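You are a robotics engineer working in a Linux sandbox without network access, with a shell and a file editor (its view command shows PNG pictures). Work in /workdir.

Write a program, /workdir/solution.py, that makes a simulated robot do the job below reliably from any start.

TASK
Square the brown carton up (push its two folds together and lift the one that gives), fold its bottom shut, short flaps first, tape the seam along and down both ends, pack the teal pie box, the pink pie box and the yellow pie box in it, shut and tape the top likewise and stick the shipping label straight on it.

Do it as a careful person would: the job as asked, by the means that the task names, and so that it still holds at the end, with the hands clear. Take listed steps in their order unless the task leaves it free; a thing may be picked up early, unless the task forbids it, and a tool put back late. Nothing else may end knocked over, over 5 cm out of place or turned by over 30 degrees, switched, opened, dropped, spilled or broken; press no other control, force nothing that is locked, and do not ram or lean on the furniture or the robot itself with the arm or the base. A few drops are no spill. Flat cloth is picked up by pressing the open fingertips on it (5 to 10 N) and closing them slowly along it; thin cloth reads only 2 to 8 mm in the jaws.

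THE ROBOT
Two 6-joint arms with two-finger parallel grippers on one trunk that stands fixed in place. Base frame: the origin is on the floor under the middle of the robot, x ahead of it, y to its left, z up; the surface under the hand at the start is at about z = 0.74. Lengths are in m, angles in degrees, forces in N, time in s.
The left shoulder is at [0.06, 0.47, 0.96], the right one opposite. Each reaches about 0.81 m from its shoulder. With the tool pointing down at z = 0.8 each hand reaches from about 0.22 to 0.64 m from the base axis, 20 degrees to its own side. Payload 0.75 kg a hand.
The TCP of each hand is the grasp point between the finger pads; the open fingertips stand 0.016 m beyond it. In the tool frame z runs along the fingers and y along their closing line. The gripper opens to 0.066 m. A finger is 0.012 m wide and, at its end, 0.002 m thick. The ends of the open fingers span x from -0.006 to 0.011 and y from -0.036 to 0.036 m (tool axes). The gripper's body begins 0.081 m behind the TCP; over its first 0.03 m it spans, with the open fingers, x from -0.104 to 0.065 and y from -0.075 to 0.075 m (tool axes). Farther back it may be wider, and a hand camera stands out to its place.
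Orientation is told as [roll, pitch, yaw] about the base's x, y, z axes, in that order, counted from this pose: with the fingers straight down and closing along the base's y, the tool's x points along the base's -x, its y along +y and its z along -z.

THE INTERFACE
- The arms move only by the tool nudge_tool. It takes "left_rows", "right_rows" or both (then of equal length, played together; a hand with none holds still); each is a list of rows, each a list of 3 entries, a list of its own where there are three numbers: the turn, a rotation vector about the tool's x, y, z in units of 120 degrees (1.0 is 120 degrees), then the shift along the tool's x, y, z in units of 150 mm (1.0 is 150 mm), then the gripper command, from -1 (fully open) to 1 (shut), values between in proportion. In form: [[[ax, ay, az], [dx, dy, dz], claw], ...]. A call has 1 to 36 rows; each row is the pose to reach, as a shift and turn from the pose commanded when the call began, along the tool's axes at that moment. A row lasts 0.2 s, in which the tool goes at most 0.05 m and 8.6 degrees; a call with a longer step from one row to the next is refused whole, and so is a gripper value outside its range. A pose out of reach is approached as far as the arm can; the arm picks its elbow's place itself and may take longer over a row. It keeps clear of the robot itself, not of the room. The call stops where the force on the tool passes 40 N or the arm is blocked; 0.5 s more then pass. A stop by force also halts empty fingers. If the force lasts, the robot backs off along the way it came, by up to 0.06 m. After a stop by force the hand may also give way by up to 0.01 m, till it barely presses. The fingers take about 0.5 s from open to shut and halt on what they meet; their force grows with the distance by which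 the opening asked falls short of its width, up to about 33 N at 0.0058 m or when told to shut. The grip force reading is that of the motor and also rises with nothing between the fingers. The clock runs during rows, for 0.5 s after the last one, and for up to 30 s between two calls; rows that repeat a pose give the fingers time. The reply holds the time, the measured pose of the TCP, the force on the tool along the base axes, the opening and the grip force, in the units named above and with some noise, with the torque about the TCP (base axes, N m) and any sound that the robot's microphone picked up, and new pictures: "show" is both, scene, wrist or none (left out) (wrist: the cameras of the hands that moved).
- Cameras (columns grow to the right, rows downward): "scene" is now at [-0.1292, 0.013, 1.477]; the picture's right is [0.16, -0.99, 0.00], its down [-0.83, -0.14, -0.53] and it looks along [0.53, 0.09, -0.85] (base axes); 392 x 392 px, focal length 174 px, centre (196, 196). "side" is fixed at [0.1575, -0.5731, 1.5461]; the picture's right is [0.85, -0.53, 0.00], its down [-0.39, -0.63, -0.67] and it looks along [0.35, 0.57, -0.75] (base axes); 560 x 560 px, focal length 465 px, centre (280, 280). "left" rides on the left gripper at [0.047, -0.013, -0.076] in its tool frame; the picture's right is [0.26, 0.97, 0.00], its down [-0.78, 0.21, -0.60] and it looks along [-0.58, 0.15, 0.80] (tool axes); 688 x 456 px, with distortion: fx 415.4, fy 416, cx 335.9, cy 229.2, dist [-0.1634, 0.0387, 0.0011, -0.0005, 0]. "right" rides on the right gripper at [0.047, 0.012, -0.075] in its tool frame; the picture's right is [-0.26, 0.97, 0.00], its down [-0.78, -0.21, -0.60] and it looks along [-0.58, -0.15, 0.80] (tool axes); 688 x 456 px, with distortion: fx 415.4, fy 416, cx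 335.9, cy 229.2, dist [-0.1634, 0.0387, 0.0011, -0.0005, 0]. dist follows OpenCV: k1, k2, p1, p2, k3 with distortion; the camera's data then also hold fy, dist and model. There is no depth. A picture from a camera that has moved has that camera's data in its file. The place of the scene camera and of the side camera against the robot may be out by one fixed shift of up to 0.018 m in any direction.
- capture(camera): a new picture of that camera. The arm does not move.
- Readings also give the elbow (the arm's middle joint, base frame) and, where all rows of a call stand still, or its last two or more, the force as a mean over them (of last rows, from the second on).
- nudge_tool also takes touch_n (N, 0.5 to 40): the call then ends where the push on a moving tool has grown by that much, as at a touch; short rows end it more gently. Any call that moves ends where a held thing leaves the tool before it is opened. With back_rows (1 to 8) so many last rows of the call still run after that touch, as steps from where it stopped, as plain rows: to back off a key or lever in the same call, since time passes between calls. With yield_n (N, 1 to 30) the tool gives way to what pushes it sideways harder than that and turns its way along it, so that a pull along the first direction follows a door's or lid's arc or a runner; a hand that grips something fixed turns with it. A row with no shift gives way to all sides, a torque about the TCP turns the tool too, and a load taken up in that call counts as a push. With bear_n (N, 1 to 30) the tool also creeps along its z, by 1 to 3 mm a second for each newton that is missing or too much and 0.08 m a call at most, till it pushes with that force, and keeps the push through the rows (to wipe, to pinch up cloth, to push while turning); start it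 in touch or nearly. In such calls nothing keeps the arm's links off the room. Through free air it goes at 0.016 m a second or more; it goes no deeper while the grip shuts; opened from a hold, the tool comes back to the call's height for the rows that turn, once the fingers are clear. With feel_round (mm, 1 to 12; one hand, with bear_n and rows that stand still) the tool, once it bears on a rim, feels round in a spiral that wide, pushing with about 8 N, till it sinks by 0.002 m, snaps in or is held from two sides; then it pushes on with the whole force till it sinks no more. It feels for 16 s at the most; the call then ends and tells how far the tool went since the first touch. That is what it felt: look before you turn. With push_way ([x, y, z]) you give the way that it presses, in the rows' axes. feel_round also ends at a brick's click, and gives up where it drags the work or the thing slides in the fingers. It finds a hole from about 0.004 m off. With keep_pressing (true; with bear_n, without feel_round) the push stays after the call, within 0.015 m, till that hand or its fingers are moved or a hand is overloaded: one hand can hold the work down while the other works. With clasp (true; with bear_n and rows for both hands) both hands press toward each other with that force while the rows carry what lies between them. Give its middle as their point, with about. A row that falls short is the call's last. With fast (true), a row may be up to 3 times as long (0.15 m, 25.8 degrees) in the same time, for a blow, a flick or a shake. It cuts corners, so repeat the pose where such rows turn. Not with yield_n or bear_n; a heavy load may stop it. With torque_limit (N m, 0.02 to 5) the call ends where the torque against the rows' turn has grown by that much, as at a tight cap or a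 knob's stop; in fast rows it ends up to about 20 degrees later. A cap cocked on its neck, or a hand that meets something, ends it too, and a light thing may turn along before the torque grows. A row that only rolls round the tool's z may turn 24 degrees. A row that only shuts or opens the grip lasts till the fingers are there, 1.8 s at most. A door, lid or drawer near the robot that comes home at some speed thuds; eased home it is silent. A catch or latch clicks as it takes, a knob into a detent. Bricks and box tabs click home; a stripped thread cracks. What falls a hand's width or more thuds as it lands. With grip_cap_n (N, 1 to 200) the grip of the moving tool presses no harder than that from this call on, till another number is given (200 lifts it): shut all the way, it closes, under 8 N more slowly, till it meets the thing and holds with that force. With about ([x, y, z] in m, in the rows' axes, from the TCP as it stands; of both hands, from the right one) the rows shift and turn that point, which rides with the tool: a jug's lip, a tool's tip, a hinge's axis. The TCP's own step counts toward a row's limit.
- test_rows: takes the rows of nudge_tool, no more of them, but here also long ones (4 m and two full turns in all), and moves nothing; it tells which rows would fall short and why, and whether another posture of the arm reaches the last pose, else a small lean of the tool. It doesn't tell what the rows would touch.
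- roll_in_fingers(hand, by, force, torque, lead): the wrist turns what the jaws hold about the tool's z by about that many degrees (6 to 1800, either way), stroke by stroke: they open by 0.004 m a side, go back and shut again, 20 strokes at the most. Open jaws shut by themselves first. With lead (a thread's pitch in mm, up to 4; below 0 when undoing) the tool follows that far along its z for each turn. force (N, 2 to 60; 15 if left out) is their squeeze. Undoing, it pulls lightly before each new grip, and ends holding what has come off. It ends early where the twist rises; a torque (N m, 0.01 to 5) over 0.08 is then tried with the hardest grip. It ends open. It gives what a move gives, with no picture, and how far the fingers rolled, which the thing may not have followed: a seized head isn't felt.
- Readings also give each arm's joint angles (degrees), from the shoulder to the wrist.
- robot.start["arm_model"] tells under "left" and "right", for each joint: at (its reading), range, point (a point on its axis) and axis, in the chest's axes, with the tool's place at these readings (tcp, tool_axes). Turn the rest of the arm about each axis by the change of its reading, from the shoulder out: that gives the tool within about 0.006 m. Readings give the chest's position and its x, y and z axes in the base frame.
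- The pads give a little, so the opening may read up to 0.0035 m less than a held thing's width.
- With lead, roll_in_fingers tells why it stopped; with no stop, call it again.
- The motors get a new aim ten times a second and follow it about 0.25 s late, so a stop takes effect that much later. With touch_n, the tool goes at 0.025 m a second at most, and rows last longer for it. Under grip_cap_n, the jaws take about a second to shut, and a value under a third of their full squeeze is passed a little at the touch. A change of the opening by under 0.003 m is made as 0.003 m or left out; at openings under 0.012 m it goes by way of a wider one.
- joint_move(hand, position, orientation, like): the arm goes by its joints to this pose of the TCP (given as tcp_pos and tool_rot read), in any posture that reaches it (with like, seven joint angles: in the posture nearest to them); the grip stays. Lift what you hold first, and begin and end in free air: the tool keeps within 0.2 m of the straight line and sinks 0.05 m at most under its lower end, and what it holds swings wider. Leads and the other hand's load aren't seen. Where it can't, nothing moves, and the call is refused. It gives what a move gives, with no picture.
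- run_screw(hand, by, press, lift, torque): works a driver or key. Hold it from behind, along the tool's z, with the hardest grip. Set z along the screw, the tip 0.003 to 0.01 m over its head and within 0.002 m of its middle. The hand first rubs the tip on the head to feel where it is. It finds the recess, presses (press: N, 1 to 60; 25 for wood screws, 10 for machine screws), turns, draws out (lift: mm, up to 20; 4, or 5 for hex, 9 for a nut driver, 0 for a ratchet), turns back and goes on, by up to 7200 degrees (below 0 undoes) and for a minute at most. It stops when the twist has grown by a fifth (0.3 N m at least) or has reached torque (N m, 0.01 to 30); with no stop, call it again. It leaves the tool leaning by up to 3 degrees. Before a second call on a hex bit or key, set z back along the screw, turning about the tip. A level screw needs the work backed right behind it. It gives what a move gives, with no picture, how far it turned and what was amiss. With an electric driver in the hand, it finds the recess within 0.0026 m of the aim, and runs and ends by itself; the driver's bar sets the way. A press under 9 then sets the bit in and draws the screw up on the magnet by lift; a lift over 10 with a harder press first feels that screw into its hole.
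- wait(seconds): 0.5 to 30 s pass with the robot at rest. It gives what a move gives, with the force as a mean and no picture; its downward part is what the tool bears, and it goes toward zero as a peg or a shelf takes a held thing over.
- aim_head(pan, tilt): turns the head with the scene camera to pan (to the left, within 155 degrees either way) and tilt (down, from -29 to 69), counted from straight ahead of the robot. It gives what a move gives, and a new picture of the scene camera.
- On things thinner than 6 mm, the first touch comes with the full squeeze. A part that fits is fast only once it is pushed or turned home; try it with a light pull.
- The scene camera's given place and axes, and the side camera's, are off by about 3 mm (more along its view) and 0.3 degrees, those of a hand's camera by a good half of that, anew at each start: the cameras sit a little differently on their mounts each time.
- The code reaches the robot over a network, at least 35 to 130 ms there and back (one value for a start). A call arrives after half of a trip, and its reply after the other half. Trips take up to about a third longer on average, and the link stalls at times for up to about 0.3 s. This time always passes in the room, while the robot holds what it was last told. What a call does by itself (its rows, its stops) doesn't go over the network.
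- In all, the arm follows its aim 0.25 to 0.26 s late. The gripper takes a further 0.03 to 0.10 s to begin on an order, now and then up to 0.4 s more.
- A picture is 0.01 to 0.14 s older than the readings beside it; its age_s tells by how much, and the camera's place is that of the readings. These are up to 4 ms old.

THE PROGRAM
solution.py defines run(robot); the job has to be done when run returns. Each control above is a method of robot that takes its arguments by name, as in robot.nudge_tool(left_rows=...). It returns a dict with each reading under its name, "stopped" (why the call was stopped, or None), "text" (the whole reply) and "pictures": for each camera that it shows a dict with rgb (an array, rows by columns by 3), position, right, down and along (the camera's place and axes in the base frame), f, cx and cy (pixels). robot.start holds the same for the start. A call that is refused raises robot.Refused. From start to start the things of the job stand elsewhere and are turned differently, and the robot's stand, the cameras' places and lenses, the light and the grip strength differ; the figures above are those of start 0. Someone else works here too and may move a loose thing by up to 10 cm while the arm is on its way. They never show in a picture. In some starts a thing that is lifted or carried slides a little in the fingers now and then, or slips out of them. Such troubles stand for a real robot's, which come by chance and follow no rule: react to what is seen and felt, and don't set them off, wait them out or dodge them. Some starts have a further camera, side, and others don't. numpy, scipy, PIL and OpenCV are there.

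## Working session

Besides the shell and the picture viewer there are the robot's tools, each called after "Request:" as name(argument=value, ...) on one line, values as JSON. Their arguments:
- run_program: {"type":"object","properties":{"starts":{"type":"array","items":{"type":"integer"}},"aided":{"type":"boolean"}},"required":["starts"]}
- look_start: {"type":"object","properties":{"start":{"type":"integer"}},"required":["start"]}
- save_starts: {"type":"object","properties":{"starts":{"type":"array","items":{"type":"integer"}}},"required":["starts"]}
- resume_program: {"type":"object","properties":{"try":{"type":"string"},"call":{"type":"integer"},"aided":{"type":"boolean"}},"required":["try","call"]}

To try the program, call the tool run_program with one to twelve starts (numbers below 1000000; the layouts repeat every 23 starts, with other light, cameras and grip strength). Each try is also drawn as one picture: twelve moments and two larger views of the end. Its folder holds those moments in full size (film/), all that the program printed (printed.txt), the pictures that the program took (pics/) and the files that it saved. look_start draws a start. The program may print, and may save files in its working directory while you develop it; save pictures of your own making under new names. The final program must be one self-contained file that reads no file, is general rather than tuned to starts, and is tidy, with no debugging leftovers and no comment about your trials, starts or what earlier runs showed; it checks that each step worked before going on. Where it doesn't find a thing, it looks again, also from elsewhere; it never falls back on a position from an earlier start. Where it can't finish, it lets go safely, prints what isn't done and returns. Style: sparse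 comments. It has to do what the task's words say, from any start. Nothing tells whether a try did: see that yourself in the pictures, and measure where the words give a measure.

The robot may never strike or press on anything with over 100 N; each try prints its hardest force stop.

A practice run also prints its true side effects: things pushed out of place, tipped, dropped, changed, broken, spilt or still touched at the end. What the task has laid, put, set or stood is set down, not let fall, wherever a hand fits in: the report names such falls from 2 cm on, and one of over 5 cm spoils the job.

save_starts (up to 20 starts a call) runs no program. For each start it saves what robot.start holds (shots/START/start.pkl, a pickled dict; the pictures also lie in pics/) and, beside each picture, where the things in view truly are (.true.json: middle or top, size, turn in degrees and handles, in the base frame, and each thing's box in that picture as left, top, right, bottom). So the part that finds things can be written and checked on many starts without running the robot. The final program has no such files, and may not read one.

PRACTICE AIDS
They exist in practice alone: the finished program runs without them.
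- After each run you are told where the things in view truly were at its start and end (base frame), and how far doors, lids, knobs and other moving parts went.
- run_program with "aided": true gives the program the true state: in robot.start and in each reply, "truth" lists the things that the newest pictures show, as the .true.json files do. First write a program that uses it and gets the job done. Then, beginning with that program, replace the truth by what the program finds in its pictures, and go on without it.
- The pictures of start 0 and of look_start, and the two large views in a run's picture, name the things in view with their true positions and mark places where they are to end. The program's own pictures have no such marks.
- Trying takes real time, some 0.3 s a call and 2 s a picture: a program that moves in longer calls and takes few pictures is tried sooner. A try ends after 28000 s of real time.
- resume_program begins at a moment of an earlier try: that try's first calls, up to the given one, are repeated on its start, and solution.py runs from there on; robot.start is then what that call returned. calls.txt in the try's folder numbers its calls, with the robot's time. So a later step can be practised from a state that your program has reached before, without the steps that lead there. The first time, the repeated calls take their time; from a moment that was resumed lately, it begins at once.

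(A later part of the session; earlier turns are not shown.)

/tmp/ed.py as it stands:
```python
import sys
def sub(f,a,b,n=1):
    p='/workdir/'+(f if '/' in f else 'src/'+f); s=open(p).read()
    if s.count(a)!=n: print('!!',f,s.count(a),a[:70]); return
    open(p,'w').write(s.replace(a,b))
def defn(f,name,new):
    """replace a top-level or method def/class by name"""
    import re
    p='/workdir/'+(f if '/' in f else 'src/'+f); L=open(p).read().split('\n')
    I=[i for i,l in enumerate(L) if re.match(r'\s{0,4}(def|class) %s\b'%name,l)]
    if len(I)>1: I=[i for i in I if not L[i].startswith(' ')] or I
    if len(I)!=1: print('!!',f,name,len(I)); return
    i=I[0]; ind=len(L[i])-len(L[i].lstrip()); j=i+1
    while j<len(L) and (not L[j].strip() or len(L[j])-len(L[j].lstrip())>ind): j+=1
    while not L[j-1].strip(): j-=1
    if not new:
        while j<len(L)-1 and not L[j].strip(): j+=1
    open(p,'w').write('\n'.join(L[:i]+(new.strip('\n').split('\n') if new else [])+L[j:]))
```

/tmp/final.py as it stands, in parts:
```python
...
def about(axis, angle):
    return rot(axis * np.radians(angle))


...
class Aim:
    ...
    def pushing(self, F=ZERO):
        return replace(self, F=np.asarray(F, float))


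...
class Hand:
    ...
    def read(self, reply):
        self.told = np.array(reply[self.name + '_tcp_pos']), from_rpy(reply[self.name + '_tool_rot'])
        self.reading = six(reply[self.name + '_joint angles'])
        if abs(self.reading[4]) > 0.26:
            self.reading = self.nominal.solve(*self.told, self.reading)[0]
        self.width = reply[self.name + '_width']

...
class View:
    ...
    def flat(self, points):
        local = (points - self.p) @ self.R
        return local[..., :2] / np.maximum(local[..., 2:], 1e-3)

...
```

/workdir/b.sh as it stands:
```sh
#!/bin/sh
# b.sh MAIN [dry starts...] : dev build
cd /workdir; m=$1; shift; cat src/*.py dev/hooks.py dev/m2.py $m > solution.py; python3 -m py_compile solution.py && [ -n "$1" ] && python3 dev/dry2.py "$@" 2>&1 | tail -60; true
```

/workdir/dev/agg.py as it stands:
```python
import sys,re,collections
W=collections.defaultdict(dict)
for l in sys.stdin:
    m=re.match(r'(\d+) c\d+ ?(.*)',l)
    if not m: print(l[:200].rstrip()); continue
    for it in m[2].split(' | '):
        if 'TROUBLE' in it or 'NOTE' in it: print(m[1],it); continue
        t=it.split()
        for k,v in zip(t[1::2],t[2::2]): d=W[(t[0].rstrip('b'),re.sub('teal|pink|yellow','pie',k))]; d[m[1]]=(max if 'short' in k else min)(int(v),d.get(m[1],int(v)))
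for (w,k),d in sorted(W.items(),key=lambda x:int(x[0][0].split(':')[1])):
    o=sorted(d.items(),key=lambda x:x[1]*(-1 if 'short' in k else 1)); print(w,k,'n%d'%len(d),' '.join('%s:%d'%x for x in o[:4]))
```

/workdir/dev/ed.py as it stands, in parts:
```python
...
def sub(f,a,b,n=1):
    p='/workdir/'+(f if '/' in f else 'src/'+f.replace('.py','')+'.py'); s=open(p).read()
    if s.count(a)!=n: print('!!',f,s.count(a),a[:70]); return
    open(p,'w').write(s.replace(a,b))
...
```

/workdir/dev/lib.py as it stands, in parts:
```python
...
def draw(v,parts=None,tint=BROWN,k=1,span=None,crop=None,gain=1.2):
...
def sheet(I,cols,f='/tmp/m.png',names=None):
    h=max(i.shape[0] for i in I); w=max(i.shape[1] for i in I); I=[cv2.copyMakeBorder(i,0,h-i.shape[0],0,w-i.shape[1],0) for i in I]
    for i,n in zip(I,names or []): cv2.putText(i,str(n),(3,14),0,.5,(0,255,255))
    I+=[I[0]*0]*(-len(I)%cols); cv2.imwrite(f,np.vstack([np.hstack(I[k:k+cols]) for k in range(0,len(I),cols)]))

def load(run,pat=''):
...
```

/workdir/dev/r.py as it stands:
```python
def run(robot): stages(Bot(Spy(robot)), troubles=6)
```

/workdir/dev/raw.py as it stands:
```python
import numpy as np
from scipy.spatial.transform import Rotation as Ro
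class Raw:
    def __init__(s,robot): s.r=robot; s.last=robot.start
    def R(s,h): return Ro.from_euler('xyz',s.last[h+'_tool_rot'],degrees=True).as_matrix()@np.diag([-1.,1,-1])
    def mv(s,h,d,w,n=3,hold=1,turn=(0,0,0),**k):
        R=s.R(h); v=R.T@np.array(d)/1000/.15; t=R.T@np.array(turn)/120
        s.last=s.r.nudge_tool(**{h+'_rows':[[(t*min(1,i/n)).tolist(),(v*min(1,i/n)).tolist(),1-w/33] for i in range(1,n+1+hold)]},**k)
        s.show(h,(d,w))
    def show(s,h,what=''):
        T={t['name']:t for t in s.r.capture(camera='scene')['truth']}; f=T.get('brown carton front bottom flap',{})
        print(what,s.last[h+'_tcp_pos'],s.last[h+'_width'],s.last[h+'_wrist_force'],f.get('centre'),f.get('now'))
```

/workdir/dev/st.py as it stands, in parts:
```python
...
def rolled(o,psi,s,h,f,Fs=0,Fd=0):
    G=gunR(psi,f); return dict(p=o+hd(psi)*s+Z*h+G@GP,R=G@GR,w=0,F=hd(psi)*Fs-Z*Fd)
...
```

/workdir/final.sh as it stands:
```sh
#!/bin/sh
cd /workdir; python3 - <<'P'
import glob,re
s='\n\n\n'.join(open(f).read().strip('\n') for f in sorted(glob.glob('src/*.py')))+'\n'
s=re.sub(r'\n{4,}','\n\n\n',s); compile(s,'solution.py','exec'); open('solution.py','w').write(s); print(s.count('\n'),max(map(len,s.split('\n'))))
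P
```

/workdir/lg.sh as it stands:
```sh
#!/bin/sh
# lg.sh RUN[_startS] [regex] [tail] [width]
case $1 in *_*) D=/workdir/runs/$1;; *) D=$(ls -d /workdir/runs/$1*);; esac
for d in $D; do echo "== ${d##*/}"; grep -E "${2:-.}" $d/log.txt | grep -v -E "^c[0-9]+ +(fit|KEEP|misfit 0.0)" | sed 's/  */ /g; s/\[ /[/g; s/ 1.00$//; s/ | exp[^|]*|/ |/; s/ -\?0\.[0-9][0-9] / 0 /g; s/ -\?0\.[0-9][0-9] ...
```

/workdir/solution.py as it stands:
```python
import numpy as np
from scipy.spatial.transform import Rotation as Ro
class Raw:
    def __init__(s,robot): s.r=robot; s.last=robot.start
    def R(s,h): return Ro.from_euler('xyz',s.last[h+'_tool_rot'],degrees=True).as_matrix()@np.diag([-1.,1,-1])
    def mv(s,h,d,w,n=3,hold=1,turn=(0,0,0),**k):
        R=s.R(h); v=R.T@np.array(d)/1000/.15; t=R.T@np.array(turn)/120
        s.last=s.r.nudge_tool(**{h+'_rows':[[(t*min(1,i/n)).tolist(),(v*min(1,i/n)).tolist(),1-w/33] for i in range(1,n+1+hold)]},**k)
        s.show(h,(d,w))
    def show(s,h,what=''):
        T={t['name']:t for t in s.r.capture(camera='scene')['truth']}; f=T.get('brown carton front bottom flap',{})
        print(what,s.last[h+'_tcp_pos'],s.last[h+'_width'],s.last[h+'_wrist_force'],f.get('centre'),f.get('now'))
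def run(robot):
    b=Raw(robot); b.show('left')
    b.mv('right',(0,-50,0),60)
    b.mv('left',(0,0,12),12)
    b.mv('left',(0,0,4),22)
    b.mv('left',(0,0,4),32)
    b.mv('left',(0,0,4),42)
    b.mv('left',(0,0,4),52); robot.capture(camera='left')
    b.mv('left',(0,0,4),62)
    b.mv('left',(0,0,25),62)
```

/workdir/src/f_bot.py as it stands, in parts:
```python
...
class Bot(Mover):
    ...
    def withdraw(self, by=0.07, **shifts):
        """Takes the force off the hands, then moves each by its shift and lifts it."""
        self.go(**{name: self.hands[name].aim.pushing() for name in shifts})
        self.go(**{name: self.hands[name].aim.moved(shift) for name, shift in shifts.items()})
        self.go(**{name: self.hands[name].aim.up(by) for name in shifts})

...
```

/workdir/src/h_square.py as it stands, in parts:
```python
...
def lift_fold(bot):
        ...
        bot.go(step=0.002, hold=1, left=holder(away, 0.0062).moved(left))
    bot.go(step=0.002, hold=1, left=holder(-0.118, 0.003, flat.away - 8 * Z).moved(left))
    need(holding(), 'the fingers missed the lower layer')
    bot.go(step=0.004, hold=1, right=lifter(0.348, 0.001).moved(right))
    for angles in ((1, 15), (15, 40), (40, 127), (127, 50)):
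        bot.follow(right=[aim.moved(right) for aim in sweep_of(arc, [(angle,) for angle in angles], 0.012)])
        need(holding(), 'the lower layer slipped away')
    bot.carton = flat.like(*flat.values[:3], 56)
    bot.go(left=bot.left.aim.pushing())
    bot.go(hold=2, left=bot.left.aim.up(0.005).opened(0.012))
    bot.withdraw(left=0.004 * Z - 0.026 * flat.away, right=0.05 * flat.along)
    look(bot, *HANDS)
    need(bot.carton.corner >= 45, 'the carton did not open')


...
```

Request:
resume_program(try="091_start18", call=97, aided=true)

```text
start 18: the program ran to its end; ended at 167 s after 18 calls; force stops 0; side effects: order carton front bottom is still touched; picture: runs/096_start18/film.png
truly, at the start (base frame, m): brown carton middle [0.473, -0.077, 0.742], turned -68.0 degrees; pie box middle [0.437, 0.122, 0.762], turned 14.0 degrees; brown carton inside top [0.431, -0.094, 0.818], turned -68.0 degrees; pie box middle [0.418, 0.199, 0.762], turned 14.0 degrees; pie box middle [0.399, 0.277, 0.762], turned 14.0 degrees; shipping label middle [0.661, 0.119, 0.815], turned -85.0 degrees; order tray middle [0.418, 0.199, 0.745], turned -76.0 degrees; brown carton left bottom flap middle [0.383, -0.081, 0.748], turned to 0.0 degrees (shut 90.0, open 0.0); brown carton front bottom flap middle [0.39, -0.111, 0.742], turned to 0.0 degrees (shut 90.0, open 0.0); brown carton left wall middle [0.461, -0.049, 0.748], turned to 2.0 degrees (shut 90.0, open 0.0); brown carton back bottom flap middle [0.447, -0.249, 0.751], turned to 0.0 degrees (shut 90.0, open 0.0); brown carton left top flap middle [0.54, -0.017, 0.748], turned to 0.0 degrees (shut 90.0, open 0.0); brown carton right bottom flap middle [0.462, -0.276, 0.744], turned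 to -0.0 degrees (shut 90.0, open 0.0); brown carton back wall middle [0.529, -0.216, 0.751], turned to 178.0 degrees (shut 90.0, open 0.0); brown carton front top flap middle [0.555, -0.043, 0.742], turned to 0.0 degrees (shut 90.0, open 0.0); label feeder middle [0.687, 0.121, 0.777], turned -85.0 degrees
truly, at the end (base frame, m): brown carton middle [0.473, -0.067, 0.748], turned -89.0 degrees; pie box middle [0.437, 0.122, 0.762], turned 14.0 degrees; pie box middle [0.418, 0.199, 0.762], turned 14.0 degrees; pie box middle [0.399, 0.277, 0.762], turned 14.0 degrees; shipping label middle [0.661, 0.119, 0.815], turned -85.0 degrees; brown carton front bottom flap middle [0.384, -0.069, 0.755], turned to 1.8 degrees (shut 90.0, open 0.0); brown carton left bottom flap middle [0.391, -0.003, 0.821], turned to 0.0 degrees (shut 90.0, open 0.0); brown carton right bottom flap middle [0.396, -0.215, 0.817], turned to 1.4 degrees (shut 90.0, open 0.0); brown carton back bottom flap middle [0.395, -0.15, 0.885], turned to -1.1 degrees (shut 90.0, open 0.0); brown carton right wall middle [0.481, -0.214, 0.811], turned to 58.0 degrees (shut 90.0, open 0.0); brown carton left wall middle [0.475, -0.001, 0.816], turned to 58.0 degrees (shut 90.0, open 0.0); brown carton back wall middle [0.483, -0.148, 0.878], turned to 122.0 degrees (shut 90.0, open 0.0); brown carton right top flap middle [0.565, -0.212, 0.805], turned to 0.5 degrees (shut 90.0, open 0.0); brown carton front top flap middle [0.561, -0.065, 0.744], turned to 2.5 degrees (shut 90.0, open 0.0); brown carton back top flap middle [0.572, -0.146, 0.873], turned to -1.2 degrees (shut 90.0, open 0.0); brown carton left top flap middle [0.56, 0.001, 0.81], turned to 0.4 degrees (shut 90.0, open 0.0)
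truly, parts that move: brown carton left bottom flap turns from 90 (shut) to 0 (open) degrees: 0 at the start, 0 to 0 on the way, 0 at the end; brown carton front bottom flap turns from 90 (shut) to 0 (open) degrees: 0 at the start, -7.1 to 1.8 on the way, 1.8 at the end; brown carton left wall turns from 90 (shut) to 0 (open) degrees: 2 at the start, 2 to 59.9 on the way, 58 at the end; brown carton back bottom flap turns from 90 (shut) to 0 (open) degrees: 0 at the start, -1.1 to 0.2 on the way, -1.1 at the end; brown carton left top flap turns from 90 (shut) to 0 (open) degrees: 0 at the start, 0 to 1.3 on the way, 0.4 at the end; brown carton right bottom flap turns from 90 (shut) to 0 (open) degrees: -0 at the start, -0 to 1.4 on the way, 1.4 at the end; brown carton back wall turns from 90 (shut) to 0 (open) degrees: 178 at the start, 120.1 to 178 on the way, 122 at the end; brown carton front top flap turns from 90 (shut) to 0 (open) degrees: 0 at the start, 0 to 3.5 on the way, 2.5 at the end
 [0.3624, -0.0998, 0.7578] 0.0 [-0.5, 2.9, 2.0] [0.404, -0.074, 0.742] 0.6
((0, -50, 0), 60) [0.4276, -0.3073, 0.8674] 0.0601 [3.6, 0.5, -1.5] [0.404, -0.074, 0.742] 0.7
((0, 0, 12), 12) [0.3645, -0.0978, 0.7626] 0.0115 [4.4, -12.1, -2.9] [0.402, -0.072, 0.742] -0.0
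((0, 0, 4), 22) [0.366, -0.0968, 0.766] 0.021 [0.8, 1.1, -0.8] [0.4, -0.071, 0.742] -0.0
((0, 0, 4), 32) [0.3686, -0.0968, 0.77] 0.0315 [3.5, -6.0, -1.3] [0.398, -0.07, 0.742] -0.0
((0, 0, 4), 42) [0.3673, -0.0953, 0.7734] 0.0409 [2.3, -8.8, -3.0] [0.395, -0.069, 0.742] -1.9
((0, 0, 4), 52) [0.3695, -0.0954, 0.778] 0.051 [3.3, -7.8, -2.4] [0.394, -0.069, 0.744] -4.8
((0, 0, 4), 62) [0.3711, -0.0953, 0.7826] 0.0609 [3.2, -7.9, -2.4] [0.392, -0.069, 0.745] -7.1
((0, 0, 25), 62) [0.3648, -0.096, 0.7981] 0.0619 [4.9, -14.8, -6.9] [0.384, -0.069, 0.755] 1.8
```

```bash
cd /workdir && cat dev/raw.py - > solution.py <<'E'
def run(robot):
    b=Raw(robot); b.show('left')
    b.mv('right',(0,-50,0),60)
    b.mv('left',(0,0,27),0)
    for k in range(4):
        b.mv('left',(0,0,0),0,turn=b.R('left')[:,2]*12)
    b.mv('left',(0,0,0),0,n=7,turn=b.R('left')[:,2]*-48)
    for k in range(3):
        b.mv('left',(0,0,0),0,turn=b.R('left')[:,2]*-12)
    b.mv('left',(0,0,0),0,n=7,turn=b.R('left')[:,2]*36)
E
```

```text
(no output)
```

Request:
resume_program(try="091_start18", call=97, aided=true)

```text
start 18: the program ran to its end; ended at 172 s after 23 calls; force stops 0; side effects: none; picture: runs/097_start18/film.png
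truly, at the start (base frame, m): brown carton middle [0.473, -0.077, 0.742], turned -68.0 degrees; pie box middle [0.437, 0.122, 0.762], turned 14.0 degrees; brown carton inside top [0.431, -0.094, 0.818], turned -68.0 degrees; pie box middle [0.418, 0.199, 0.762], turned 14.0 degrees; pie box middle [0.399, 0.277, 0.762], turned 14.0 degrees; shipping label middle [0.661, 0.119, 0.815], turned -85.0 degrees; order tray middle [0.418, 0.199, 0.745], turned -76.0 degrees; brown carton left bottom flap middle [0.383, -0.081, 0.748], turned to 0.0 degrees (shut 90.0, open 0.0); brown carton front bottom flap middle [0.39, -0.111, 0.742], turned to 0.0 degrees (shut 90.0, open 0.0); brown carton left wall middle [0.461, -0.049, 0.748], turned to 2.0 degrees (shut 90.0, open 0.0); brown carton back bottom flap middle [0.447, -0.249, 0.751], turned to 0.0 degrees (shut 90.0, open 0.0); brown carton left top flap middle [0.54, -0.017, 0.748], turned to 0.0 degrees (shut 90.0, open 0.0); brown carton right bottom flap middle [0.462, -0.276, 0.744], turned to -0.0 degrees (shut 90.0, open 0.0); brown carton back wall middle [0.529, -0.216, 0.751], turned to 178.0 degrees (shut 90.0, open 0.0); brown carton front top flap middle [0.555, -0.043, 0.742], turned to 0.0 degrees (shut 90.0, open 0.0); label feeder middle [0.687, 0.121, 0.777], turned -85.0 degrees
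truly, at the end (base frame, m): brown carton middle [0.489, -0.103, 0.742], turned -105.0 degrees; pie box middle [0.437, 0.122, 0.762], turned 14.0 degrees; pie box middle [0.418, 0.199, 0.762], turned 14.0 degrees; pie box middle [0.399, 0.277, 0.762], turned 14.0 degrees; shipping label middle [0.661, 0.119, 0.815], turned -85.0 degrees; brown carton front bottom flap middle [0.403, -0.08, 0.742], turned to 0.6 degrees (shut 90.0, open 0.0); brown carton right wall middle [0.449, -0.25, 0.802], turned to 52.1 degrees (shut 90.0, open 0.0); brown carton left bottom flap middle [0.423, -0.023, 0.804], turned to 0.0 degrees (shut 90.0, open 0.0); brown carton back wall middle [0.465, -0.192, 0.864], turned to 127.9 degrees (shut 90.0, open 0.0); brown carton right bottom flap middle [0.368, -0.228, 0.802], turned to 1.2 degrees (shut 90.0, open 0.0); brown carton right top flap middle [0.531, -0.272, 0.802], turned to -0.0 degrees (shut 90.0, open 0.0); brown carton back bottom flap middle [0.379, -0.169, 0.864], turned to 0.0 degrees (shut 90.0, open 0.0); brown carton back top flap middle [0.551, -0.215, 0.865], turned to -1.1 degrees (shut 90.0, open 0.0); brown carton left wall middle [0.505, -0.045, 0.804], turned to 52.1 degrees (shut 90.0, open 0.0); brown carton front top flap middle [0.575, -0.126, 0.743], turned to 1.2 degrees (shut 90.0, open 0.0); brown carton left top flap middle [0.587, -0.067, 0.804], turned to 1.1 degrees (shut 90.0, open 0.0)
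truly, parts that move: brown carton left bottom flap turns from 90 (shut) to 0 (open) degrees: 0 at the start, 0 to 0 on the way, 0 at the end; brown carton front bottom flap turns from 90 (shut) to 0 (open) degrees: 0 at the start, -0.5 to 1.4 on the way, 0.6 at the end; brown carton left wall turns from 90 (shut) to 0 (open) degrees: 2 at the start, 2 to 59.9 on the way, 52.1 at the end; brown carton back bottom flap turns from 90 (shut) to 0 (open) degrees: 0 at the start, 0 to 0 on the way, 0 at the end; brown carton left top flap turns from 90 (shut) to 0 (open) degrees: 0 at the start, 0 to 1.3 on the way, 1.1 at the end; brown carton right bottom flap turns from 90 (shut) to 0 (open) degrees: -0 at the start, -0 to 1.4 on the way, 1.2 at the end; brown carton back wall turns from 90 (shut) to 0 (open) degrees: 178 at the start, 120.1 to 178 on the way, 127.9 at the end; brown carton front top flap turns from 90 (shut) to 0 (open) degrees: 0 at the start, 0 to 1.2 on the way, 1.2 at the end
 [0.3624, -0.0998, 0.7578] 0.0 [-0.5, 2.9, 2.0] [0.404, -0.074, 0.742] 0.6
((0, -50, 0), 60) [0.4276, -0.3075, 0.8673] 0.0601 [3.4, 0.5, -1.3] [0.404, -0.074, 0.742] 0.6
((0, 0, 27), 0) [0.3615, -0.096, 0.7686] 0.0 [4.7, -14.5, -7.2] [0.403, -0.07, 0.751] 1.4
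((0, 0, 0), 0) [0.3642, -0.094, 0.7696] 0.0 [1.4, -4.3, -4.3] [0.407, -0.072, 0.756] -0.3
((0, 0, 0), 0) [0.3701, -0.095, 0.7778] 0.0 [4.5, -12.1, -2.1] [0.413, -0.077, 0.764] -0.5
((0, 0, 0), 0) [0.3611, -0.0958, 0.7725] 0.0 [1.6, -11.9, -4.8] [0.403, -0.08, 0.742] 0.6
((0, 0, 0), 0) [0.361, -0.0961, 0.773] 0.0 [1.2, -7.7, -3.3] [0.403, -0.08, 0.742] 0.6
((0, 0, 0), 0) [0.361, -0.0969, 0.7736] 0.0 [-1.1, 2.2, -2.1] [0.403, -0.08, 0.742] 0.6
((0, 0, 0), 0) [0.361, -0.0969, 0.7736] 0.0 [0.7, -2.0, -1.7] [0.403, -0.08, 0.742] 0.6
((0, 0, 0), 0) [0.3616, -0.0971, 0.7741] 0.0 [-0.6, 1.2, -1.4] [0.403, -0.08, 0.742] 0.6
((0, 0, 0), 0) [0.3612, -0.0966, 0.7733] 0.0 [1.6, -7.7, -2.8] [0.403, -0.08, 0.742] 0.6
((0, 0, 0), 0) [0.3612, -0.097, 0.7737] 0.0 [2.6, -10.9, -4.6] [0.403, -0.08, 0.742] 0.6
```

```bash
cd /workdir && grep -n "class Aim" -A42 src/a_base.py; cat dev/ed.py; cat dry.sh
```

```text
93:class Aim:
94-    """Where a hand is to be: TCP, tool axes, opening (None keeps it) and the force it exerts."""
95-    p: np.ndarray
96-    R: np.ndarray
97-    w: float = None
98-    F: np.ndarray = field(default_factory=lambda: ZERO)
99-
100-    def moved(self, by):
101-        return replace(self, p=self.p + by)
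102-
103-    def up(self, by):
104-        return self.moved(Z * by)
105-
106-    def back(self, by):
107-        return self.moved(-self.R[:, 2] * by)
108-
109-    def opened(self, w):
110-        return replace(self, w=w)
111-
112-    def pushing(self, F=ZERO):
113-        return replace(self, F=np.asarray(F, float))
114-
115-
116-def tip(p, R, w=None, F=ZERO, x=0.0, y=0.0):
117-    """The aim that puts the point (x, y) of the fingertips' plane at p."""
118-    return Aim(p - R @ [x, y, TIP], R, w, F)
119-
120-
121-def sweep_of(pose, keys, step=0.02, turn=5):
122-    """Samples pose(*key) between the keys; pose gives an aim or a tuple of aims."""
123-    out = []
124-    for k0, k1 in zip(keys, keys[1:]):
125-        k0, k1 = np.array(k0, float), np.array(k1, float)
126-        ends = zip(np.atleast_1d(pose(*k0)), np.atleast_1d(pose(*k1)))
127-        n = 1 + int(max(max(norm(a.p - b.p) / step, np.degrees(norm(rotvec(a.R.T @ b.R))) / turn) for a, b in ends))
128-        out += [pose(*k) for k in np.linspace(k0, k1, n + 1)[1:]]
129-    return out
130-
131-
132-# ---------------------------------------------------------------- arms
133-
134-def spin(t):
135-    c, s = np.cos(t), np.sin(t)
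import sys
def sub(f,a,b,n=1):
    p='/workdir/'+(f if '/' in f else 'src/'+f.replace('.py','')+'.py'); s=open(p).read()
    if s.count(a)!=n: print('!!',f,s.count(a),a[:70]); return
    open(p,'w').write(s.replace(a,b))
def defn(f,name,new):
    """replace a top-level or method def/class by name"""
    import re
    p='/workdir/'+(f if '/' in f else 'src/'+f.replace('.py','')+'.py'); L=open(p).read().split('\n')
    I=[i for i,l in enumerate(L) if re.match(r'\s{0,4}(def|class) %s\b'%name,l)]
    if len(I)>1: I=[i for i in I if not L[i].startswith(' ')] or I
    if len(I)!=1: print('!!',f,name,len(I)); return
    i=I[0]; ind=len(L[i])-len(L[i].lstrip()); j=i+1
    while j<len(L) and (not L[j].strip() or len(L[j])-len(L[j].lstrip())>ind): j+=1
    while not L[j-1].strip(): j-=1
    if not new:
        while j<len(L)-1 and not L[j].strip(): j+=1
    open(p,'w').write('\n'.join(L[:i]+(new.strip('\n').split('\n') if new else [])+L[j:]))
#!/bin/sh
cd /workdir; (python3 dev/dry2.py $(seq 0 2 22) > /tmp/d0.txt 2>&1 & python3 dev/dry2.py $(seq 1 2 22) > /tmp/d1.txt 2>&1; wait); cat /tmp/d0.txt /tmp/d1.txt | grep -v "^The carton" | python3 dev/agg.py
```

```bash
cd /workdir && python3 - <<'E'
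exec(open('/workdir/dev/ed.py').read())
sub('a_base','''    def opened(self, w):
''','''    def rolled(self, by):
        return replace(self, R=self.R @ about(Z, by))

    def opened(self, w):
''')
sub('h_square','''    bot.go(left=bot.left.aim.pushing())
    bot.go(hold=2, left=bot.left.aim.up(0.005).opened(0.012))
    bot.withdraw(left=0.004 * Z - 0.026 * flat.away, right=0.05 * flat.along)
''','''    bot.go(left=bot.left.aim.pushing())
    off = bot.left.aim.up(0.011).opened(0.012)
    for aim in (off, off.rolled(48), off):  # the twist frees a fingertip that has dug into the board
        bot.go(hold=1, left=aim)
    bot.withdraw(left=-0.026 * flat.away, right=0.05 * flat.along)
''')
E
export OMP_NUM_THREADS=1; ./b.sh dev/r.py 18 4 | cut -c1-170 | grep -i -E "square|start|==|carton is"
```

```text
The carton is packed, taped and labelled.
The carton is packed, taped and labelled.
```

```bash
cd /workdir && cat dev/raw.py - > solution.py <<'E'
def run(robot):
    b=Raw(robot); b.show('left')
    b.mv('left',(0,0,27),12)
    b.mv('left',(0,0,0),12,n=7,turn=b.R('left')[:,2]*48)
    b.mv('left',(0,0,0),12,n=7,turn=b.R('left')[:,2]*-48)
    b.mv('left',(-26,0,0),12)
    b.mv('right',(0,-50,0),60)
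E
```

```text
(no output)
```

Request:
resume_program(try="091_start18", call=97, aided=true)

```text
start 18: the program ran to its end; ended at 164 s after 11 calls; force stops 0; side effects: none; picture: runs/098_start18/film.png
truly, at the start (base frame, m): brown carton middle [0.473, -0.077, 0.742], turned -68.0 degrees; pie box middle [0.437, 0.122, 0.762], turned 14.0 degrees; brown carton inside top [0.431, -0.094, 0.818], turned -68.0 degrees; pie box middle [0.418, 0.199, 0.762], turned 14.0 degrees; pie box middle [0.399, 0.277, 0.762], turned 14.0 degrees; shipping label middle [0.661, 0.119, 0.815], turned -85.0 degrees; order tray middle [0.418, 0.199, 0.745], turned -76.0 degrees; brown carton left bottom flap middle [0.383, -0.081, 0.748], turned to 0.0 degrees (shut 90.0, open 0.0); brown carton front bottom flap middle [0.39, -0.111, 0.742], turned to 0.0 degrees (shut 90.0, open 0.0); brown carton left wall middle [0.461, -0.049, 0.748], turned to 2.0 degrees (shut 90.0, open 0.0); brown carton back bottom flap middle [0.447, -0.249, 0.751], turned to 0.0 degrees (shut 90.0, open 0.0); brown carton left top flap middle [0.54, -0.017, 0.748], turned to 0.0 degrees (shut 90.0, open 0.0); brown carton right bottom flap middle [0.462, -0.276, 0.744], turned to -0.0 degrees (shut 90.0, open 0.0); brown carton back wall middle [0.529, -0.216, 0.751], turned to 178.0 degrees (shut 90.0, open 0.0); brown carton front top flap middle [0.555, -0.043, 0.742], turned to 0.0 degrees (shut 90.0, open 0.0); label feeder middle [0.687, 0.121, 0.777], turned -85.0 degrees
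truly, at the end (base frame, m): brown carton middle [0.49, -0.1, 0.742], turned -105.0 degrees; pie box middle [0.437, 0.122, 0.762], turned 14.0 degrees; pie box middle [0.418, 0.199, 0.762], turned 14.0 degrees; pie box middle [0.399, 0.277, 0.762], turned 14.0 degrees; shipping label middle [0.661, 0.119, 0.815], turned -85.0 degrees; brown carton front bottom flap middle [0.404, -0.078, 0.742], turned to 1.0 degrees (shut 90.0, open 0.0); brown carton right wall middle [0.452, -0.244, 0.805], turned to 56.0 degrees (shut 90.0, open 0.0); brown carton right bottom flap middle [0.37, -0.221, 0.805], turned to 1.3 degrees (shut 90.0, open 0.0); brown carton left bottom flap middle [0.425, -0.016, 0.807], turned to 0.0 degrees (shut 90.0, open 0.0); brown carton right top flap middle [0.534, -0.266, 0.805], turned to -0.0 degrees (shut 90.0, open 0.0); brown carton back wall middle [0.469, -0.181, 0.87], turned to 124.0 degrees (shut 90.0, open 0.0); brown carton back bottom flap middle [0.383, -0.159, 0.87], turned to 0.0 degrees (shut 90.0, open 0.0); brown carton back top flap middle [0.555, -0.204, 0.871], turned to -1.1 degrees (shut 90.0, open 0.0); brown carton left wall middle [0.507, -0.038, 0.807], turned to 56.0 degrees (shut 90.0, open 0.0); brown carton front top flap middle [0.576, -0.123, 0.743], turned to 1.2 degrees (shut 90.0, open 0.0); brown carton left top flap middle [0.589, -0.06, 0.807], turned to 1.0 degrees (shut 90.0, open 0.0)
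truly, parts that move: brown carton left bottom flap turns from 90 (shut) to 0 (open) degrees: 0 at the start, 0 to 0 on the way, 0 at the end; brown carton front bottom flap turns from 90 (shut) to 0 (open) degrees: 0 at the start, 0 to 1.6 on the way, 1 at the end; brown carton left wall turns from 90 (shut) to 0 (open) degrees: 2 at the start, 2 to 59.9 on the way, 56 at the end; brown carton back bottom flap turns from 90 (shut) to 0 (open) degrees: 0 at the start, 0 to 0 on the way, 0 at the end; brown carton left top flap turns from 90 (shut) to 0 (open) degrees: 0 at the start, 0 to 1.3 on the way, 1 at the end; brown carton right bottom flap turns from 90 (shut) to 0 (open) degrees: -0 at the start, -0 to 1.4 on the way, 1.3 at the end; brown carton back wall turns from 90 (shut) to 0 (open) degrees: 178 at the start, 120.1 to 178 on the way, 124 at the end; brown carton front top flap turns from 90 (shut) to 0 (open) degrees: 0 at the start, 0 to 1.2 on the way, 1.2 at the end
 [0.3624, -0.0998, 0.7578] 0.0 [-0.5, 2.9, 2.0] [0.404, -0.074, 0.742] 0.6
((0, 0, 27), 12) [0.3633, -0.0965, 0.7684] 0.012 [2.8, -7.7, -4.8] [0.399, -0.071, 0.746] 1.6
((0, 0, 0), 12) [0.3628, -0.0951, 0.7718] 0.012 [2.9, -6.8, -5.1] [0.404, -0.078, 0.742] 1.0
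((0, 0, 0), 12) [0.3631, -0.0979, 0.7767] 0.012 [1.8, -7.8, -2.1] [0.404, -0.078, 0.742] 1.0
((-26, 0, 0), 12) [0.3352, -0.0964, 0.7679] 0.012 [3.4, -14.5, -7.0] [0.404, -0.078, 0.742] 1.0
((0, -50, 0), 60) [0.4252, -0.3051, 0.8649] 0.0601 [5.3, 0.5, -3.1] [0.404, -0.078, 0.742] 1.0
```

```bash
cd /workdir && ./lg.sh 091_start14 "shut_tape|taped|TROUBLE|find gun|TEXT|STOP" 60 170 | head -32; cat src/j_tape.py; ./final.sh
```

```text
== 091_start14
c53 find gun 621 -525 15 m0.77 | err -2 -2 -0.47
c234 look shut_tape s0.84 | got 397 -121 150 87 90 0 89 89 | true 398 -120 150 87 90 -2 90 90
c248 look shut_tape s0.77 | got 398 -116 148 88 90 90 89 89 | true 397 -117 149 88 90 90 90 90
c250 find gun 621 -525 15 m0.74 | err None
c273 TEXT ['heard: rip, rip']
c280 TEXT ['heard: rip']
c281 TEXT ['heard: rip, rip, rip']
c288 TEXT ['heard: rip, rip, rip']
c294 TEXT ['heard: rip']
c298 TEXT ['heard: snap']
c312 find gun 625 -526 14 m0.77 | err 149 -181 118
c317 look shut_tape s0.82 | got 413 -124 152 87 90 90 89 89 | true 412 -124 152 87 90 90 90 90
c319 taped False
c319 TROUBLE shut_tape the tape is not complete [2146]
c326 look shut_tape s0.80 | got 413 -124 152 87 90 90 89 89 | true 412 -124 152 87 90 90 90 90
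c353 look shut_tape s0.83 | got 399 -112 151 87 90 90 89 89 | true 397 -113 151 87 90 90 90 90
c355 taped False
c363 look shut_tape s0.86 | got 398 -113 150 85 90 90 89 89 | true 397 -113 151 87 90 90 90 90
c365 find gun 626 -526 14 m0.68 | err None
c384 TEXT ['heard: rip, rip']
c391 TEXT ['heard: rip']
c392 TEXT ['heard: rip, rip, rip']
c399 TEXT ['heard: rip, rip, rip']
c400 TEXT ['heard: rip']
c404 TEXT ['heard: rip']
c405 TEXT ['heard: rip']
c406 TEXT ['heard: rip']
c408 TEXT ['heard: snap']
c422 find gun 620 -527 14 m0.71 | err 154 -198 124
c427 look shut_tape s0.81 | got 414 -120 154 87 90 90 89 89 | true 412 -120 155 87 90 90 90 90
c429 taped True
# ---------------------------------------------------------------- taping

ROLLER = 0.012


class Grip:
    """How the gun sits in the right hand: the fingers' pitch, and the TCP's place along and over the handle."""

    def __init__(self, pitch=55, along=-0.191, over=-0.002):
        self.values = pitch, along, over
        self.R, self.p = from_rpy((0, -pitch, 0)) @ about(Z, 180), np.array([along, 0.033, over])

    def parts(self, aim):
        axes = aim.R @ self.R.T
        return gun_parts(aim.p - axes @ self.p, axes.T)

    def load(self, hand):
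        outline = np.concatenate([*gun_parts(ZERO, np.eye(3)), box((-ROLLER, ROLLER), (-ROLLER, 0.03), (-0.026, 0.026))])
        hand.carry(4.5, (outline - self.p) @ self.R, ([-0.13, 0.045, 0] - self.p) @ self.R, -self.p @ self.R)

    def rolling(self, carton, along, height, lean, F=ZERO):
        """The roller's middle over the seam, with the handle leaning ahead."""
        forward, ahead = -Z * cos(lean) - carton.a * sin(lean), carton.a * cos(lean) - Z * sin(lean)
        axes = np.column_stack([forward, -ahead, -carton.far])
        return Aim(carton.at(along, 0, height) + axes @ self.p, axes @ self.R, 0, F)


def on_gun(gun, along, z=GUN_LEVEL):
    """A point on the line of the lying gun's handle."""
    return np.r_[gun[:2], z] + about(Z, gun[2]) @ [along, 0.033, 0]


def on_handle(gun, roll, lean, along=-0.189, over=0.0):
    R = about(Z, gun[2]) @ about(X, roll) @ from_rpy((0, -lean, 0)) @ about(Z, 180)
    return Aim(on_gun(gun, along, GUN_LEVEL + over), R, 0.04)


def handle_tilts(bot, gun):
    """The fingers' tilts across and along the handle that keep the wrist off its limits and its straight posture."""
    def merit(tilts):
        aim = on_handle(gun, *tilts)
        ease = bot.right.ease([aim.back(by) for by in (0.08, 0.04, 0)] + [aim.up(by) for by in (0.04, 0.08, 0.12)])
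        return min(ease, 0.46) - 0.003 * tilts[0] + 0.004 * tilts[1]

    return max(((roll, lean) for roll in (-12, -6, 0, 6, 12) for lean in (25, 20, 15, 10)), key=merit)


def holds_gun(bot):
    return bot.right.w == 0 and 0.017 < bot.right.width < 0.032


def take_gun(bot):
    """Lifts the gun with a grip that lets its nose swing down, which keeps the wrist bent while taping."""
    for _ in range(3):
        find_gun(bot)
        tilts = handle_tilts(bot, bot.gun)
        aim = on_handle(bot.gun, *tilts)
        bot.travel('right', aim.back(0.1).opened(0.066), [aim.back(0.05), aim, aim.up(0.04), aim.up(0.08), aim.up(0.12)])
        closer = fit(lying_gun, bot.gun, (0.006, 0.006, 2), [bot.view('right')], BROWN, (0.012, 0.006, 0.003))
        if closer.match > 0.4:
            bot.gun = closer.values
            break
    else:
        raise Trouble('the tape gun was not seen from close by')
    aim = on_handle(bot.gun, *tilts)
    bot.go(right=aim.back(0.05))
    bot.go(step=0.015, hold=1, right=aim)
    bot.settle('right', within=0.002)
    bot.grip('right', 0, 4, grip_cap_n=19)
    need(holds_gun(bot), 'the fingers missed the handle of the tape gun')
    if bot.gun_home is None or norm(on_gun(bot.gun, -0.1445) - on_gun(bot.gun_home, -0.1445)) > 0.035:
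        bot.gun_home = bot.gun
    bot.lay_gun_back = return_gun
    del bot.things['gun']
    Grip().load(bot.right)
    bot.go(step=0.012, hold=4, right=bot.right.aim.up(0.15))
    bot.grip('right', 0, 2, grip_cap_n=200)


def measure_grip(bot):
    """The cameras tell where the gun has come to rest in the fingers."""
    views = [bot.view('right'), bot.view('scene')]
    views[0].hidden *= 0
    found = fit(lambda values: Grip(*values).parts(bot.right.now), Grip().values, (8, 0.008, 0.006), views, RED,
                (0.03, 0.015, 0.008, 0.004, 0.002))
    pitch, _, over = found.values
    need(found.match > 0.35 and 40 < pitch < 62 and abs(over) < 0.01, 'the tape gun sits badly in the fingers')
    return Grip(*found.values)


def handle_ends(view):
    """The two ends of the gun's handle, or None if the view doesn't show all of it."""
    count, blobs = cv2.connectedComponents(grown(~grown(view.share(HANDLE) < HANDLE.share, 3), 3).astype(np.uint8))
    for blob in (blobs == i for i in range(1, count)):
        pixels = np.argwhere(blob)[:, ::-1]
        hull = cv2.convexHull(view.on(pixels, GUN_LEVEL)[:, :2].astype(np.float32))
        middle, sizes, angle = cv2.minAreaRect(hull)
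        whole = view.inside(pixels).all() and not view.hidden[grown(blob, 2)].any()
        oblong = cv2.contourArea(hull) > 0.83 * np.prod(sizes)
        if whole and oblong and 0.085 < max(sizes) < 0.2 and 0.015 < min(sizes) < 0.05:
            half = heading(angle + 90 * np.argmax(sizes)) * max(sizes) / 2
            return np.r_[middle, GUN_LEVEL] - half, np.r_[middle, GUN_LEVEL] + half


def find_fallen_gun(bot):
    """The end of the gun's handle, its yaw and the side that its roll lies on: 1 as it should, -1, or 0 if on edge."""
    for x, y in product((0.4, 0.54, 0.3), (-0.5, -0.36, -0.62, -0.22, -0.05)):
        bot.face('right', np.array([x, y, GUN_LEVEL]), 0.44)
        ends = handle_ends(bot.view('right'))
        if ends:
            bot.face('right', np.mean(ends, axis=0), 0.44)
            view = bot.view('right')
            ends = handle_ends(view)
        if ends:
            break
    else:
        raise Trouble('the fallen tape gun was not found')
    coloured = (view.share(RED) > RED.share) > grown(view.silhouette(view.ahead(bot.carton.parts())), 5)
    spots = view.on(np.argwhere(coloured)[:, ::-1], TABLE + 0.055)

    def roll(end, other):
        along, across = np.inner(level(bearing(other - end))[:2], spots - end)
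        return across[(abs(along - 0.2) < 0.05) & (abs(across) < 0.1)]

    end, other = max((ends, ends[::-1]), key=lambda pair: len(roll(*pair)))
    need(len(roll(end, other)) > 200, 'the roll of the fallen tape gun was not seen')
    right, left = np.percentile(roll(end, other), (2, 98))
    return end, bearing(other - end), int(np.sign(left + right)) * (max(left, -right) > 0.06)


def by_handle_end(nose, yaw, side, rise, lean, roll=0):
    """The hand near the end of the handle, which rises from the nose that rests on the table."""
    R = about(heading(yaw), roll) @ leaning(lean, yaw, True, side)
    return Aim(nose + 0.262 * (Z * sin(rise) - heading(yaw) * cos(rise)), R, 0)


def topple_gun(bot, end, yaw):
    roll = end + 0.18 * heading(yaw) + 0.047 * Z
    way = heading(nearest(yaw + 90, bearing(on_gun(bot.gun_home, -0.1) - roll), 180))
    aim = tip(roll, leaning(20, bearing(roll - bot.right.arm.shoulder), True), 0)
    bot.travel('right', aim.moved(0.08 * (Z - way)))
    bot.go(step=0.015, right=aim.moved(-0.08 * way))
    bot.go(step=0.008, right=aim.moved(0.03 * way))
    bot.go(right=bot.right.aim.up(0.1))


def hoist_gun(bot, end, yaw, side):
    """Raises the fallen gun on its nose until it hangs from the end of its handle."""
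    hand = bot.right
    nose = np.r_[(end + 0.3065 * heading(yaw))[:2], TABLE + 0.004]
    rising = partial(by_handle_end, nose, yaw, side)

    def lift(roll, lean):
        first = 4.5 + 1.5 * side, lean, roll
        return [rising(*first)] + sweep_of(rising, [first, (75, 20, roll)], 0.012)

    def merit(way):
        room = clearance(hand.balls(hand.posture(way[0])), bot.obstacles('table'))
        return sum(map(hand.reaches, way[::4])) + min(room, 0.03) * 30 + min(hand.ease(way), 0.4)

    way = max((lift(*tilts) for tilts in product((0, 12, -12, 24, -24), (0, 15, -15, 30, -30))), key=merit)
    bot.travel('right', way[0].back(0.08).opened(0.05), way)
    bot.go(step=0.015, hold=1, right=way[0].opened(0.05))
    bot.settle('right', within=0.003)
    bot.grip('right', 0, 4, grip_cap_n=200)
    need(holds_gun(bot), 'the fingers missed the handle of the fallen tape gun')
    bot.lay_gun_back = lower_gun
    hand.carry(2)
    bot.follow(right=way)
    hand.carry(3.5, box((-0.1, 0.1), (-0.1, 0.1), (-0.27, -0.1)) @ way[-1].R, -0.1 * Z @ way[-1].R)
    bot.go(step=0.012, right=way[-1].up(0.06).moved(0.03 * unit(hand.arm.shoulder - way[-1].p)))


def lower_gun(bot):
    """Lays the hanging gun down in its place, right side up."""
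    hand, home = bot.right, bot.gun_home
    lying = partial(by_handle_end, on_gun(home, 0.012, TABLE + 0.004), home[2], 1)
    way = sweep_of(lying, [(75, 35), (45, 15), (6.5, -5)], 0.012)
    bot.travel('right', way[0].up(0.06), way)
    bot.go(step=0.008, right=way[0])
    hand.carry(2)
    bot.follow(right=way[:-4])
    with suppress(Trouble):
        bot.follow(right=way[-4:])
    hand.carry()
    bot.grip('right', 0.045)
    bot.go(right=hand.aim.back(0.08))


def gun_is_home(bot, middle, yaw):
    home = bot.gun_home
    if abs(nearest(yaw - home[2], 0)) > 15 or norm(middle - on_gun(home, -0.1445)) > 0.03:
        return False
    bot.things['gun'], bot.lay_gun_back = gun_blocks(home), None
    return True


def check_gun(bot):
    find_gun(bot)
    need(gun_is_home(bot, on_gun(bot.gun, -0.1445), bot.gun[2]), 'the tape gun is not back in its place')


def recover_gun(bot):
    """Lays a gun that has slipped out of the fingers back in its place."""
    with suppress(Trouble):
        return check_gun(bot)
    bot.things.pop('gun', None)
    for _ in range(4):
        end, yaw, side = find_fallen_gun(bot)
        if side == 1 and gun_is_home(bot, end + 0.15 * heading(yaw), yaw):
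            return
        if side:
            hoist_gun(bot, end, yaw, side)
            lower_gun(bot)
        else:
            topple_gun(bot, end, yaw)
    raise Trouble('the fallen tape gun could not be laid back')


def return_gun(bot, grip=Grip()):
    """Lays the gun where it was taken from; it comes down nose first and levels itself in the fingers."""
    hand, home = bot.right, bot.gun_home
    if not holds_gun(bot):
        return bot.release('right')
    roll, lean = handle_tilts(bot, home)
    aim = on_handle(home, roll, lean + 3, *grip.values[1:]).opened(0)
    bot.travel('right', aim.up(0.16), [aim.up(0.08), aim.up(0.04), aim, aim.back(0.04), aim.back(0.08)])
    bot.go(step=0.02, right=aim.up(0.13))
    hand.weight = 2
    bot.go(step=0.008, right=aim.up(0.02))
    hand.carry()
    with suppress(Trouble):
        bot.go(step=0.005, hold=1, right=aim.up(0.003))
    bot.grip('right', 0.04)
    bot.go(right=hand.aim.back(0.08))
    bot.things['gun'] = gun_blocks(home)
    check_gun(bot)


def fetch_gun(bot, tries=3):
    """Brings the gun over the carton while the left hand stays where it is; returns how it sits in the fingers."""
    course = [Grip().rolling(bot.carton, *key)
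              for key in ((-0.14, 0.035, 0), (-0.12, -0.05, -12), (0, 0.015, 10), (0.12, -0.05, 60))]
    holding = bot.left.aim
    try:
        take_gun(bot)
        bot.travel('right', course[0], course)
        bot.settle('right', limit=0.03)
        return measure_grip(bot)
    except Trouble as trouble:
        return_gun(bot)
        need(tries > 1 and not bot.lay_gun_back, str(trouble))
        bot.go(left=holding)
        return fetch_gun(bot, tries - 1)


def steadying(carton, down=0.0):
    return tip(carton.at(0.03, 0.058, 0.005), leaning(48, carton.yaw + 102, True), 0.05, -down * Z)


def run_tape(bot, grip):
    """Rolls up one end, along the seam and down the other end; the corners are rounded in the air."""
    carton = bot.carton
    wall, top = LONG / 2 + BOARD + ROLLER, BOARD / 2 + ROLLER
    roller = partial(grip.rolling, carton)

    def roll_end(end, start, stop, lean):
        """The gun twists in the fingers as it is pressed on; the wrist makes up for that."""
        force, holding = -4.4 * end * carton.a, bot.left.aim
        first, last = (roller(end * wall, height, lean, force) for height in (start, stop))
        twist = spin(np.copysign(0.07, np.cross(first.R[:, 2], first.R @ bot.right.point) @ force))
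        first, last = (replace(aim, R=aim.R @ twist) for aim in (first, last))
        low = first.up(-0.008)
        bot.go(step=0.015, right=low.pushing().moved(0.022 * end * carton.a))
        bot.settle('right', limit=0.03)
        bot.go(step=0.004, hold=1, right=low.pushing(0.3 * force), left=holding.pushing(holding.F - 0.5 * force))
        [inward] = bot.touch(right=low.up(-bot.right.beyond(first)[2]))
        bot.go(step=0.004, hold=2, right=last.moved(inward))
        bot.go(turn=3, hold=1, right=roller(end * (wall + 0.005), stop, lean), left=holding)

    bot.go(right=roller(-wall - 0.02, -0.01, -5))
    leans = [lean for lean in (-12, -9, -6) if bot.right.reaches(roller(-wall - 0.005, -0.008, lean), 0.3)]
    roll_end(-1, -0.054, -0.008, min(leans, default=-3))
    bot.go(step=0.008, right=roller(-wall - 0.006, top + 0.014, 0))
    bot.go(step=0.008, right=roller(-0.097, top + 0.012, 0))
    bot.settle('right', limit=0.03)
    [down] = bot.touch(right=roller(-0.097, top, 0, -5 * Z))
    force = 0.4 * carton.a - 5.3 * Z
    bot.go(step=0.006, turn=3, right=roller(0, top, 10, force).moved(down))
    bot.withdraw(0.015, left=0.015 * Z)
    bot.go(left=steadying(carton).up(0.03))
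    bot.go(left=steadying(carton))
    bot.go(hold=1, left=steadying(carton, 10))
    bot.go(step=0.006, hold=1, right=roller(0.098, top, 10, force).moved(down))
    bot.go(right=roller(0.1, top + 0.008, 10).moved(down))
    bot.go(step=0.008, turn=5, right=roller(wall + 0.014, top + 0.006, 58).moved(down))
    roll_end(1, -0.014, -0.06, 62)
    away = [(0.005, -0.06, 62), (0.015, -0.058, 55), (0.03, -0.056, 40), (0.055, -0.04, 30), (0.07, 0, 25),
            (0.07, 0.04, 25), (0.04, 0.09, 20)]
    bot.follow(right=sweep_of(lambda out, *rest: roller(wall + out, *rest), away, 0.01, 3))
    bot.withdraw(0.03, left=0.02 * Z)
    bot.go(left=bot.left.aim.moved(0.06 * Z + 0.12 * heading(carton.yaw - 60)), right=roller(0.05, 0.13, 10))


def taped(bot):
    """Looks whether the tape holds the flaps and runs along the whole seam and down both ends."""
    views = look(bot, *HANDS)
    carton = bot.carton
    if max(carton.flaps[FAR], carton.flaps[NEAR]) < 75:
        return False
    bot.face('right', carton.at(-LONG / 2, 0, -0.03), 0.25, 70, 32)
    views.append(bot.view('right'))
    spots = [(carton.at(along, 0, BOARD / 2), Z) for along in np.linspace(-0.093, 0.093, 19)]
    spots += [(carton.at(end * (LONG / 2 + BOARD), 0, -down), end * carton.a)
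              for end in (-1, 1) for down in (0.014, 0.028, 0.042)]
    if not all(any(view.stripe(TAPE, *spot, carton.far) for view in views) for spot in spots):
        return False
    bot.carton = carton.with_flaps(90, 90, 90, 90)
    return True


def shut_and_tape(bot):
    if not bot.carton.shut:
        shut_long_flaps(bot)
    elif taped(bot):
        return
    else:
        hold_flaps(bot)
        look(bot, 'right')
    grip = fetch_gun(bot)
    grip.load(bot.right)
    try:
        still_there(bot)
        run_tape(bot, grip)
    finally:
        return_gun(bot, grip)
    need(taped(bot), 'the tape is not complete')


2535 124
```

```bash
cd /workdir && ls runs/091_start14/v | sed -n '/031[5-9]/p;/042[5-9]/p'; python3 - <<'E'
exec(open('/workdir/dev/lib.py').read())
V=[v for k in (316,317,319,426,427,429) for v in load('091_start14','%04d_'%k)]
sheet([cv2.resize(draw(v),None,fx=.75,fy=.75) for v in V],3,names=[v.file for v in V])
E
sed -n '/^29[0-9] /p;/^40[0-9] /p' runs/091_start14/moves.txt | cut -c1-150
```

```text
0315_shut_tape_scene.pkl
0316_shut_tape_left.pkl
0317_shut_tape_right.pkl
0319_shut_tape_right.pkl
0425_shut_tape_scene.pkl
0426_shut_tape_left.pkl
0427_shut_tape_right.pkl
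0429_shut_tape_right.pkl
290 [] r [0.1651, 0.0366, 1.0798] F[1.8, -10.7, -6.3] w0.0217 q99,25,74,-68,85,31
291 [] r [0.1514, 0.0451, 1.0244] F[0.0, -0.3, -2.2] w0.0217 q101,32,76,-71,86,33
292 [2084, 475] r [0.1472, 0.0463, 1.0172] F[1.8, -10.2, -3.1] w0.0217 q101,32,76,-70,85,33
293 [2084, 475] r [0.1461, 0.0466, 1.0151] F[1.2, -8.0, -3.2] w0.0217 q101,32,76,-69,85,32
294 [] l [0.4056, -0.0369, 0.9358] F[3.2, -2.6, 22.7] w0.0500 q43,44,60,50,65,-84 r [0.1587, 0.037, 1.0225] F[-7.5, 14.4, -5.7] w0.0217 q100,29,81,-71
295 [] r [0.1807, 0.0324, 1.0236] F[-6.1, 14.2, -7.0] w0.0221 q98,29,81,-72,83,36
296 [] r [0.1826, 0.0276, 0.9854] F[-6.5, 3.7, -0.5] w0.0227 q98,31,86,-73,80,42
297 [] l [0.4066, -0.0379, 0.9358] F[3.4, -2.8, 22.9] w0.0500 q43,44,60,50,65,-84 r [0.1593, 0.0375, 0.9809] F[1.1, -6.9, -3.0] w0.0228 q100,33,82,-71
298 [2109] r [0.236, -0.0109, 1.2061] F[1.4, 3.0, -7.7] w0.0223 q81,9,60,-31,80,15
299 [] l [0.4072, -0.0374, 0.9363] F[-6.2, 5.1, 3.2] w0.0500 q43,44,59,50,65,-84
400 [] r [0.313, -0.0573, 1.1416] F[-3.4, -6.0, -7.5] w0.0217 q63,0,83,-12,58,2
401 [] r [0.1559, 0.0317, 1.0799] F[1.4, -9.9, -6.0] w0.0217 q100,23,78,-69,83,32
402 [] r [0.141, 0.0385, 1.0257] F[1.0, -0.2, 0.3] w0.0217 q102,29,81,-72,84,34
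403 [2084, 475] r [0.1395, 0.0379, 1.0159] F[-0.8, 1.6, -1.8] w0.0217 q102,30,81,-70,83,34
404 [] l [0.3998, -0.0351, 0.9356] F[0.2, 0.0, 22.3] w0.0500 q43,41,64,50,62,-84 r [0.1518, 0.0316, 1.0247] F[-6.9, 14.4, -5.3] w0.0217 q101,26,86,-73
405 [] r [0.1743, 0.024, 1.0253] F[-7.5, 10.1, -6.1] w0.0226 q99,26,87,-73,81,38
406 [] r [0.1769, 0.0215, 0.9853] F[-7.2, 3.4, -0.5] w0.0228 q98,28,91,-75,77,44
407 [] l [0.4041, -0.0337, 0.9358] F[4.1, -3.7, 21.8] w0.0500 q43,41,64,50,61,-84 r [0.1543, 0.0284, 0.9838] F[2.4, -9.1, -2.8] w0.0228 q101,30,87,-72
408 [2109] r [0.2308, -0.0136, 1.2075] F[-0.1, 2.8, -7.7] w0.0223 q81,7,63,-30,77,13
409 [] l [0.4043, -0.034, 0.936] F[-3.7, 3.9, 4.9] w0.0500 q43,41,64,50,61,-84
```

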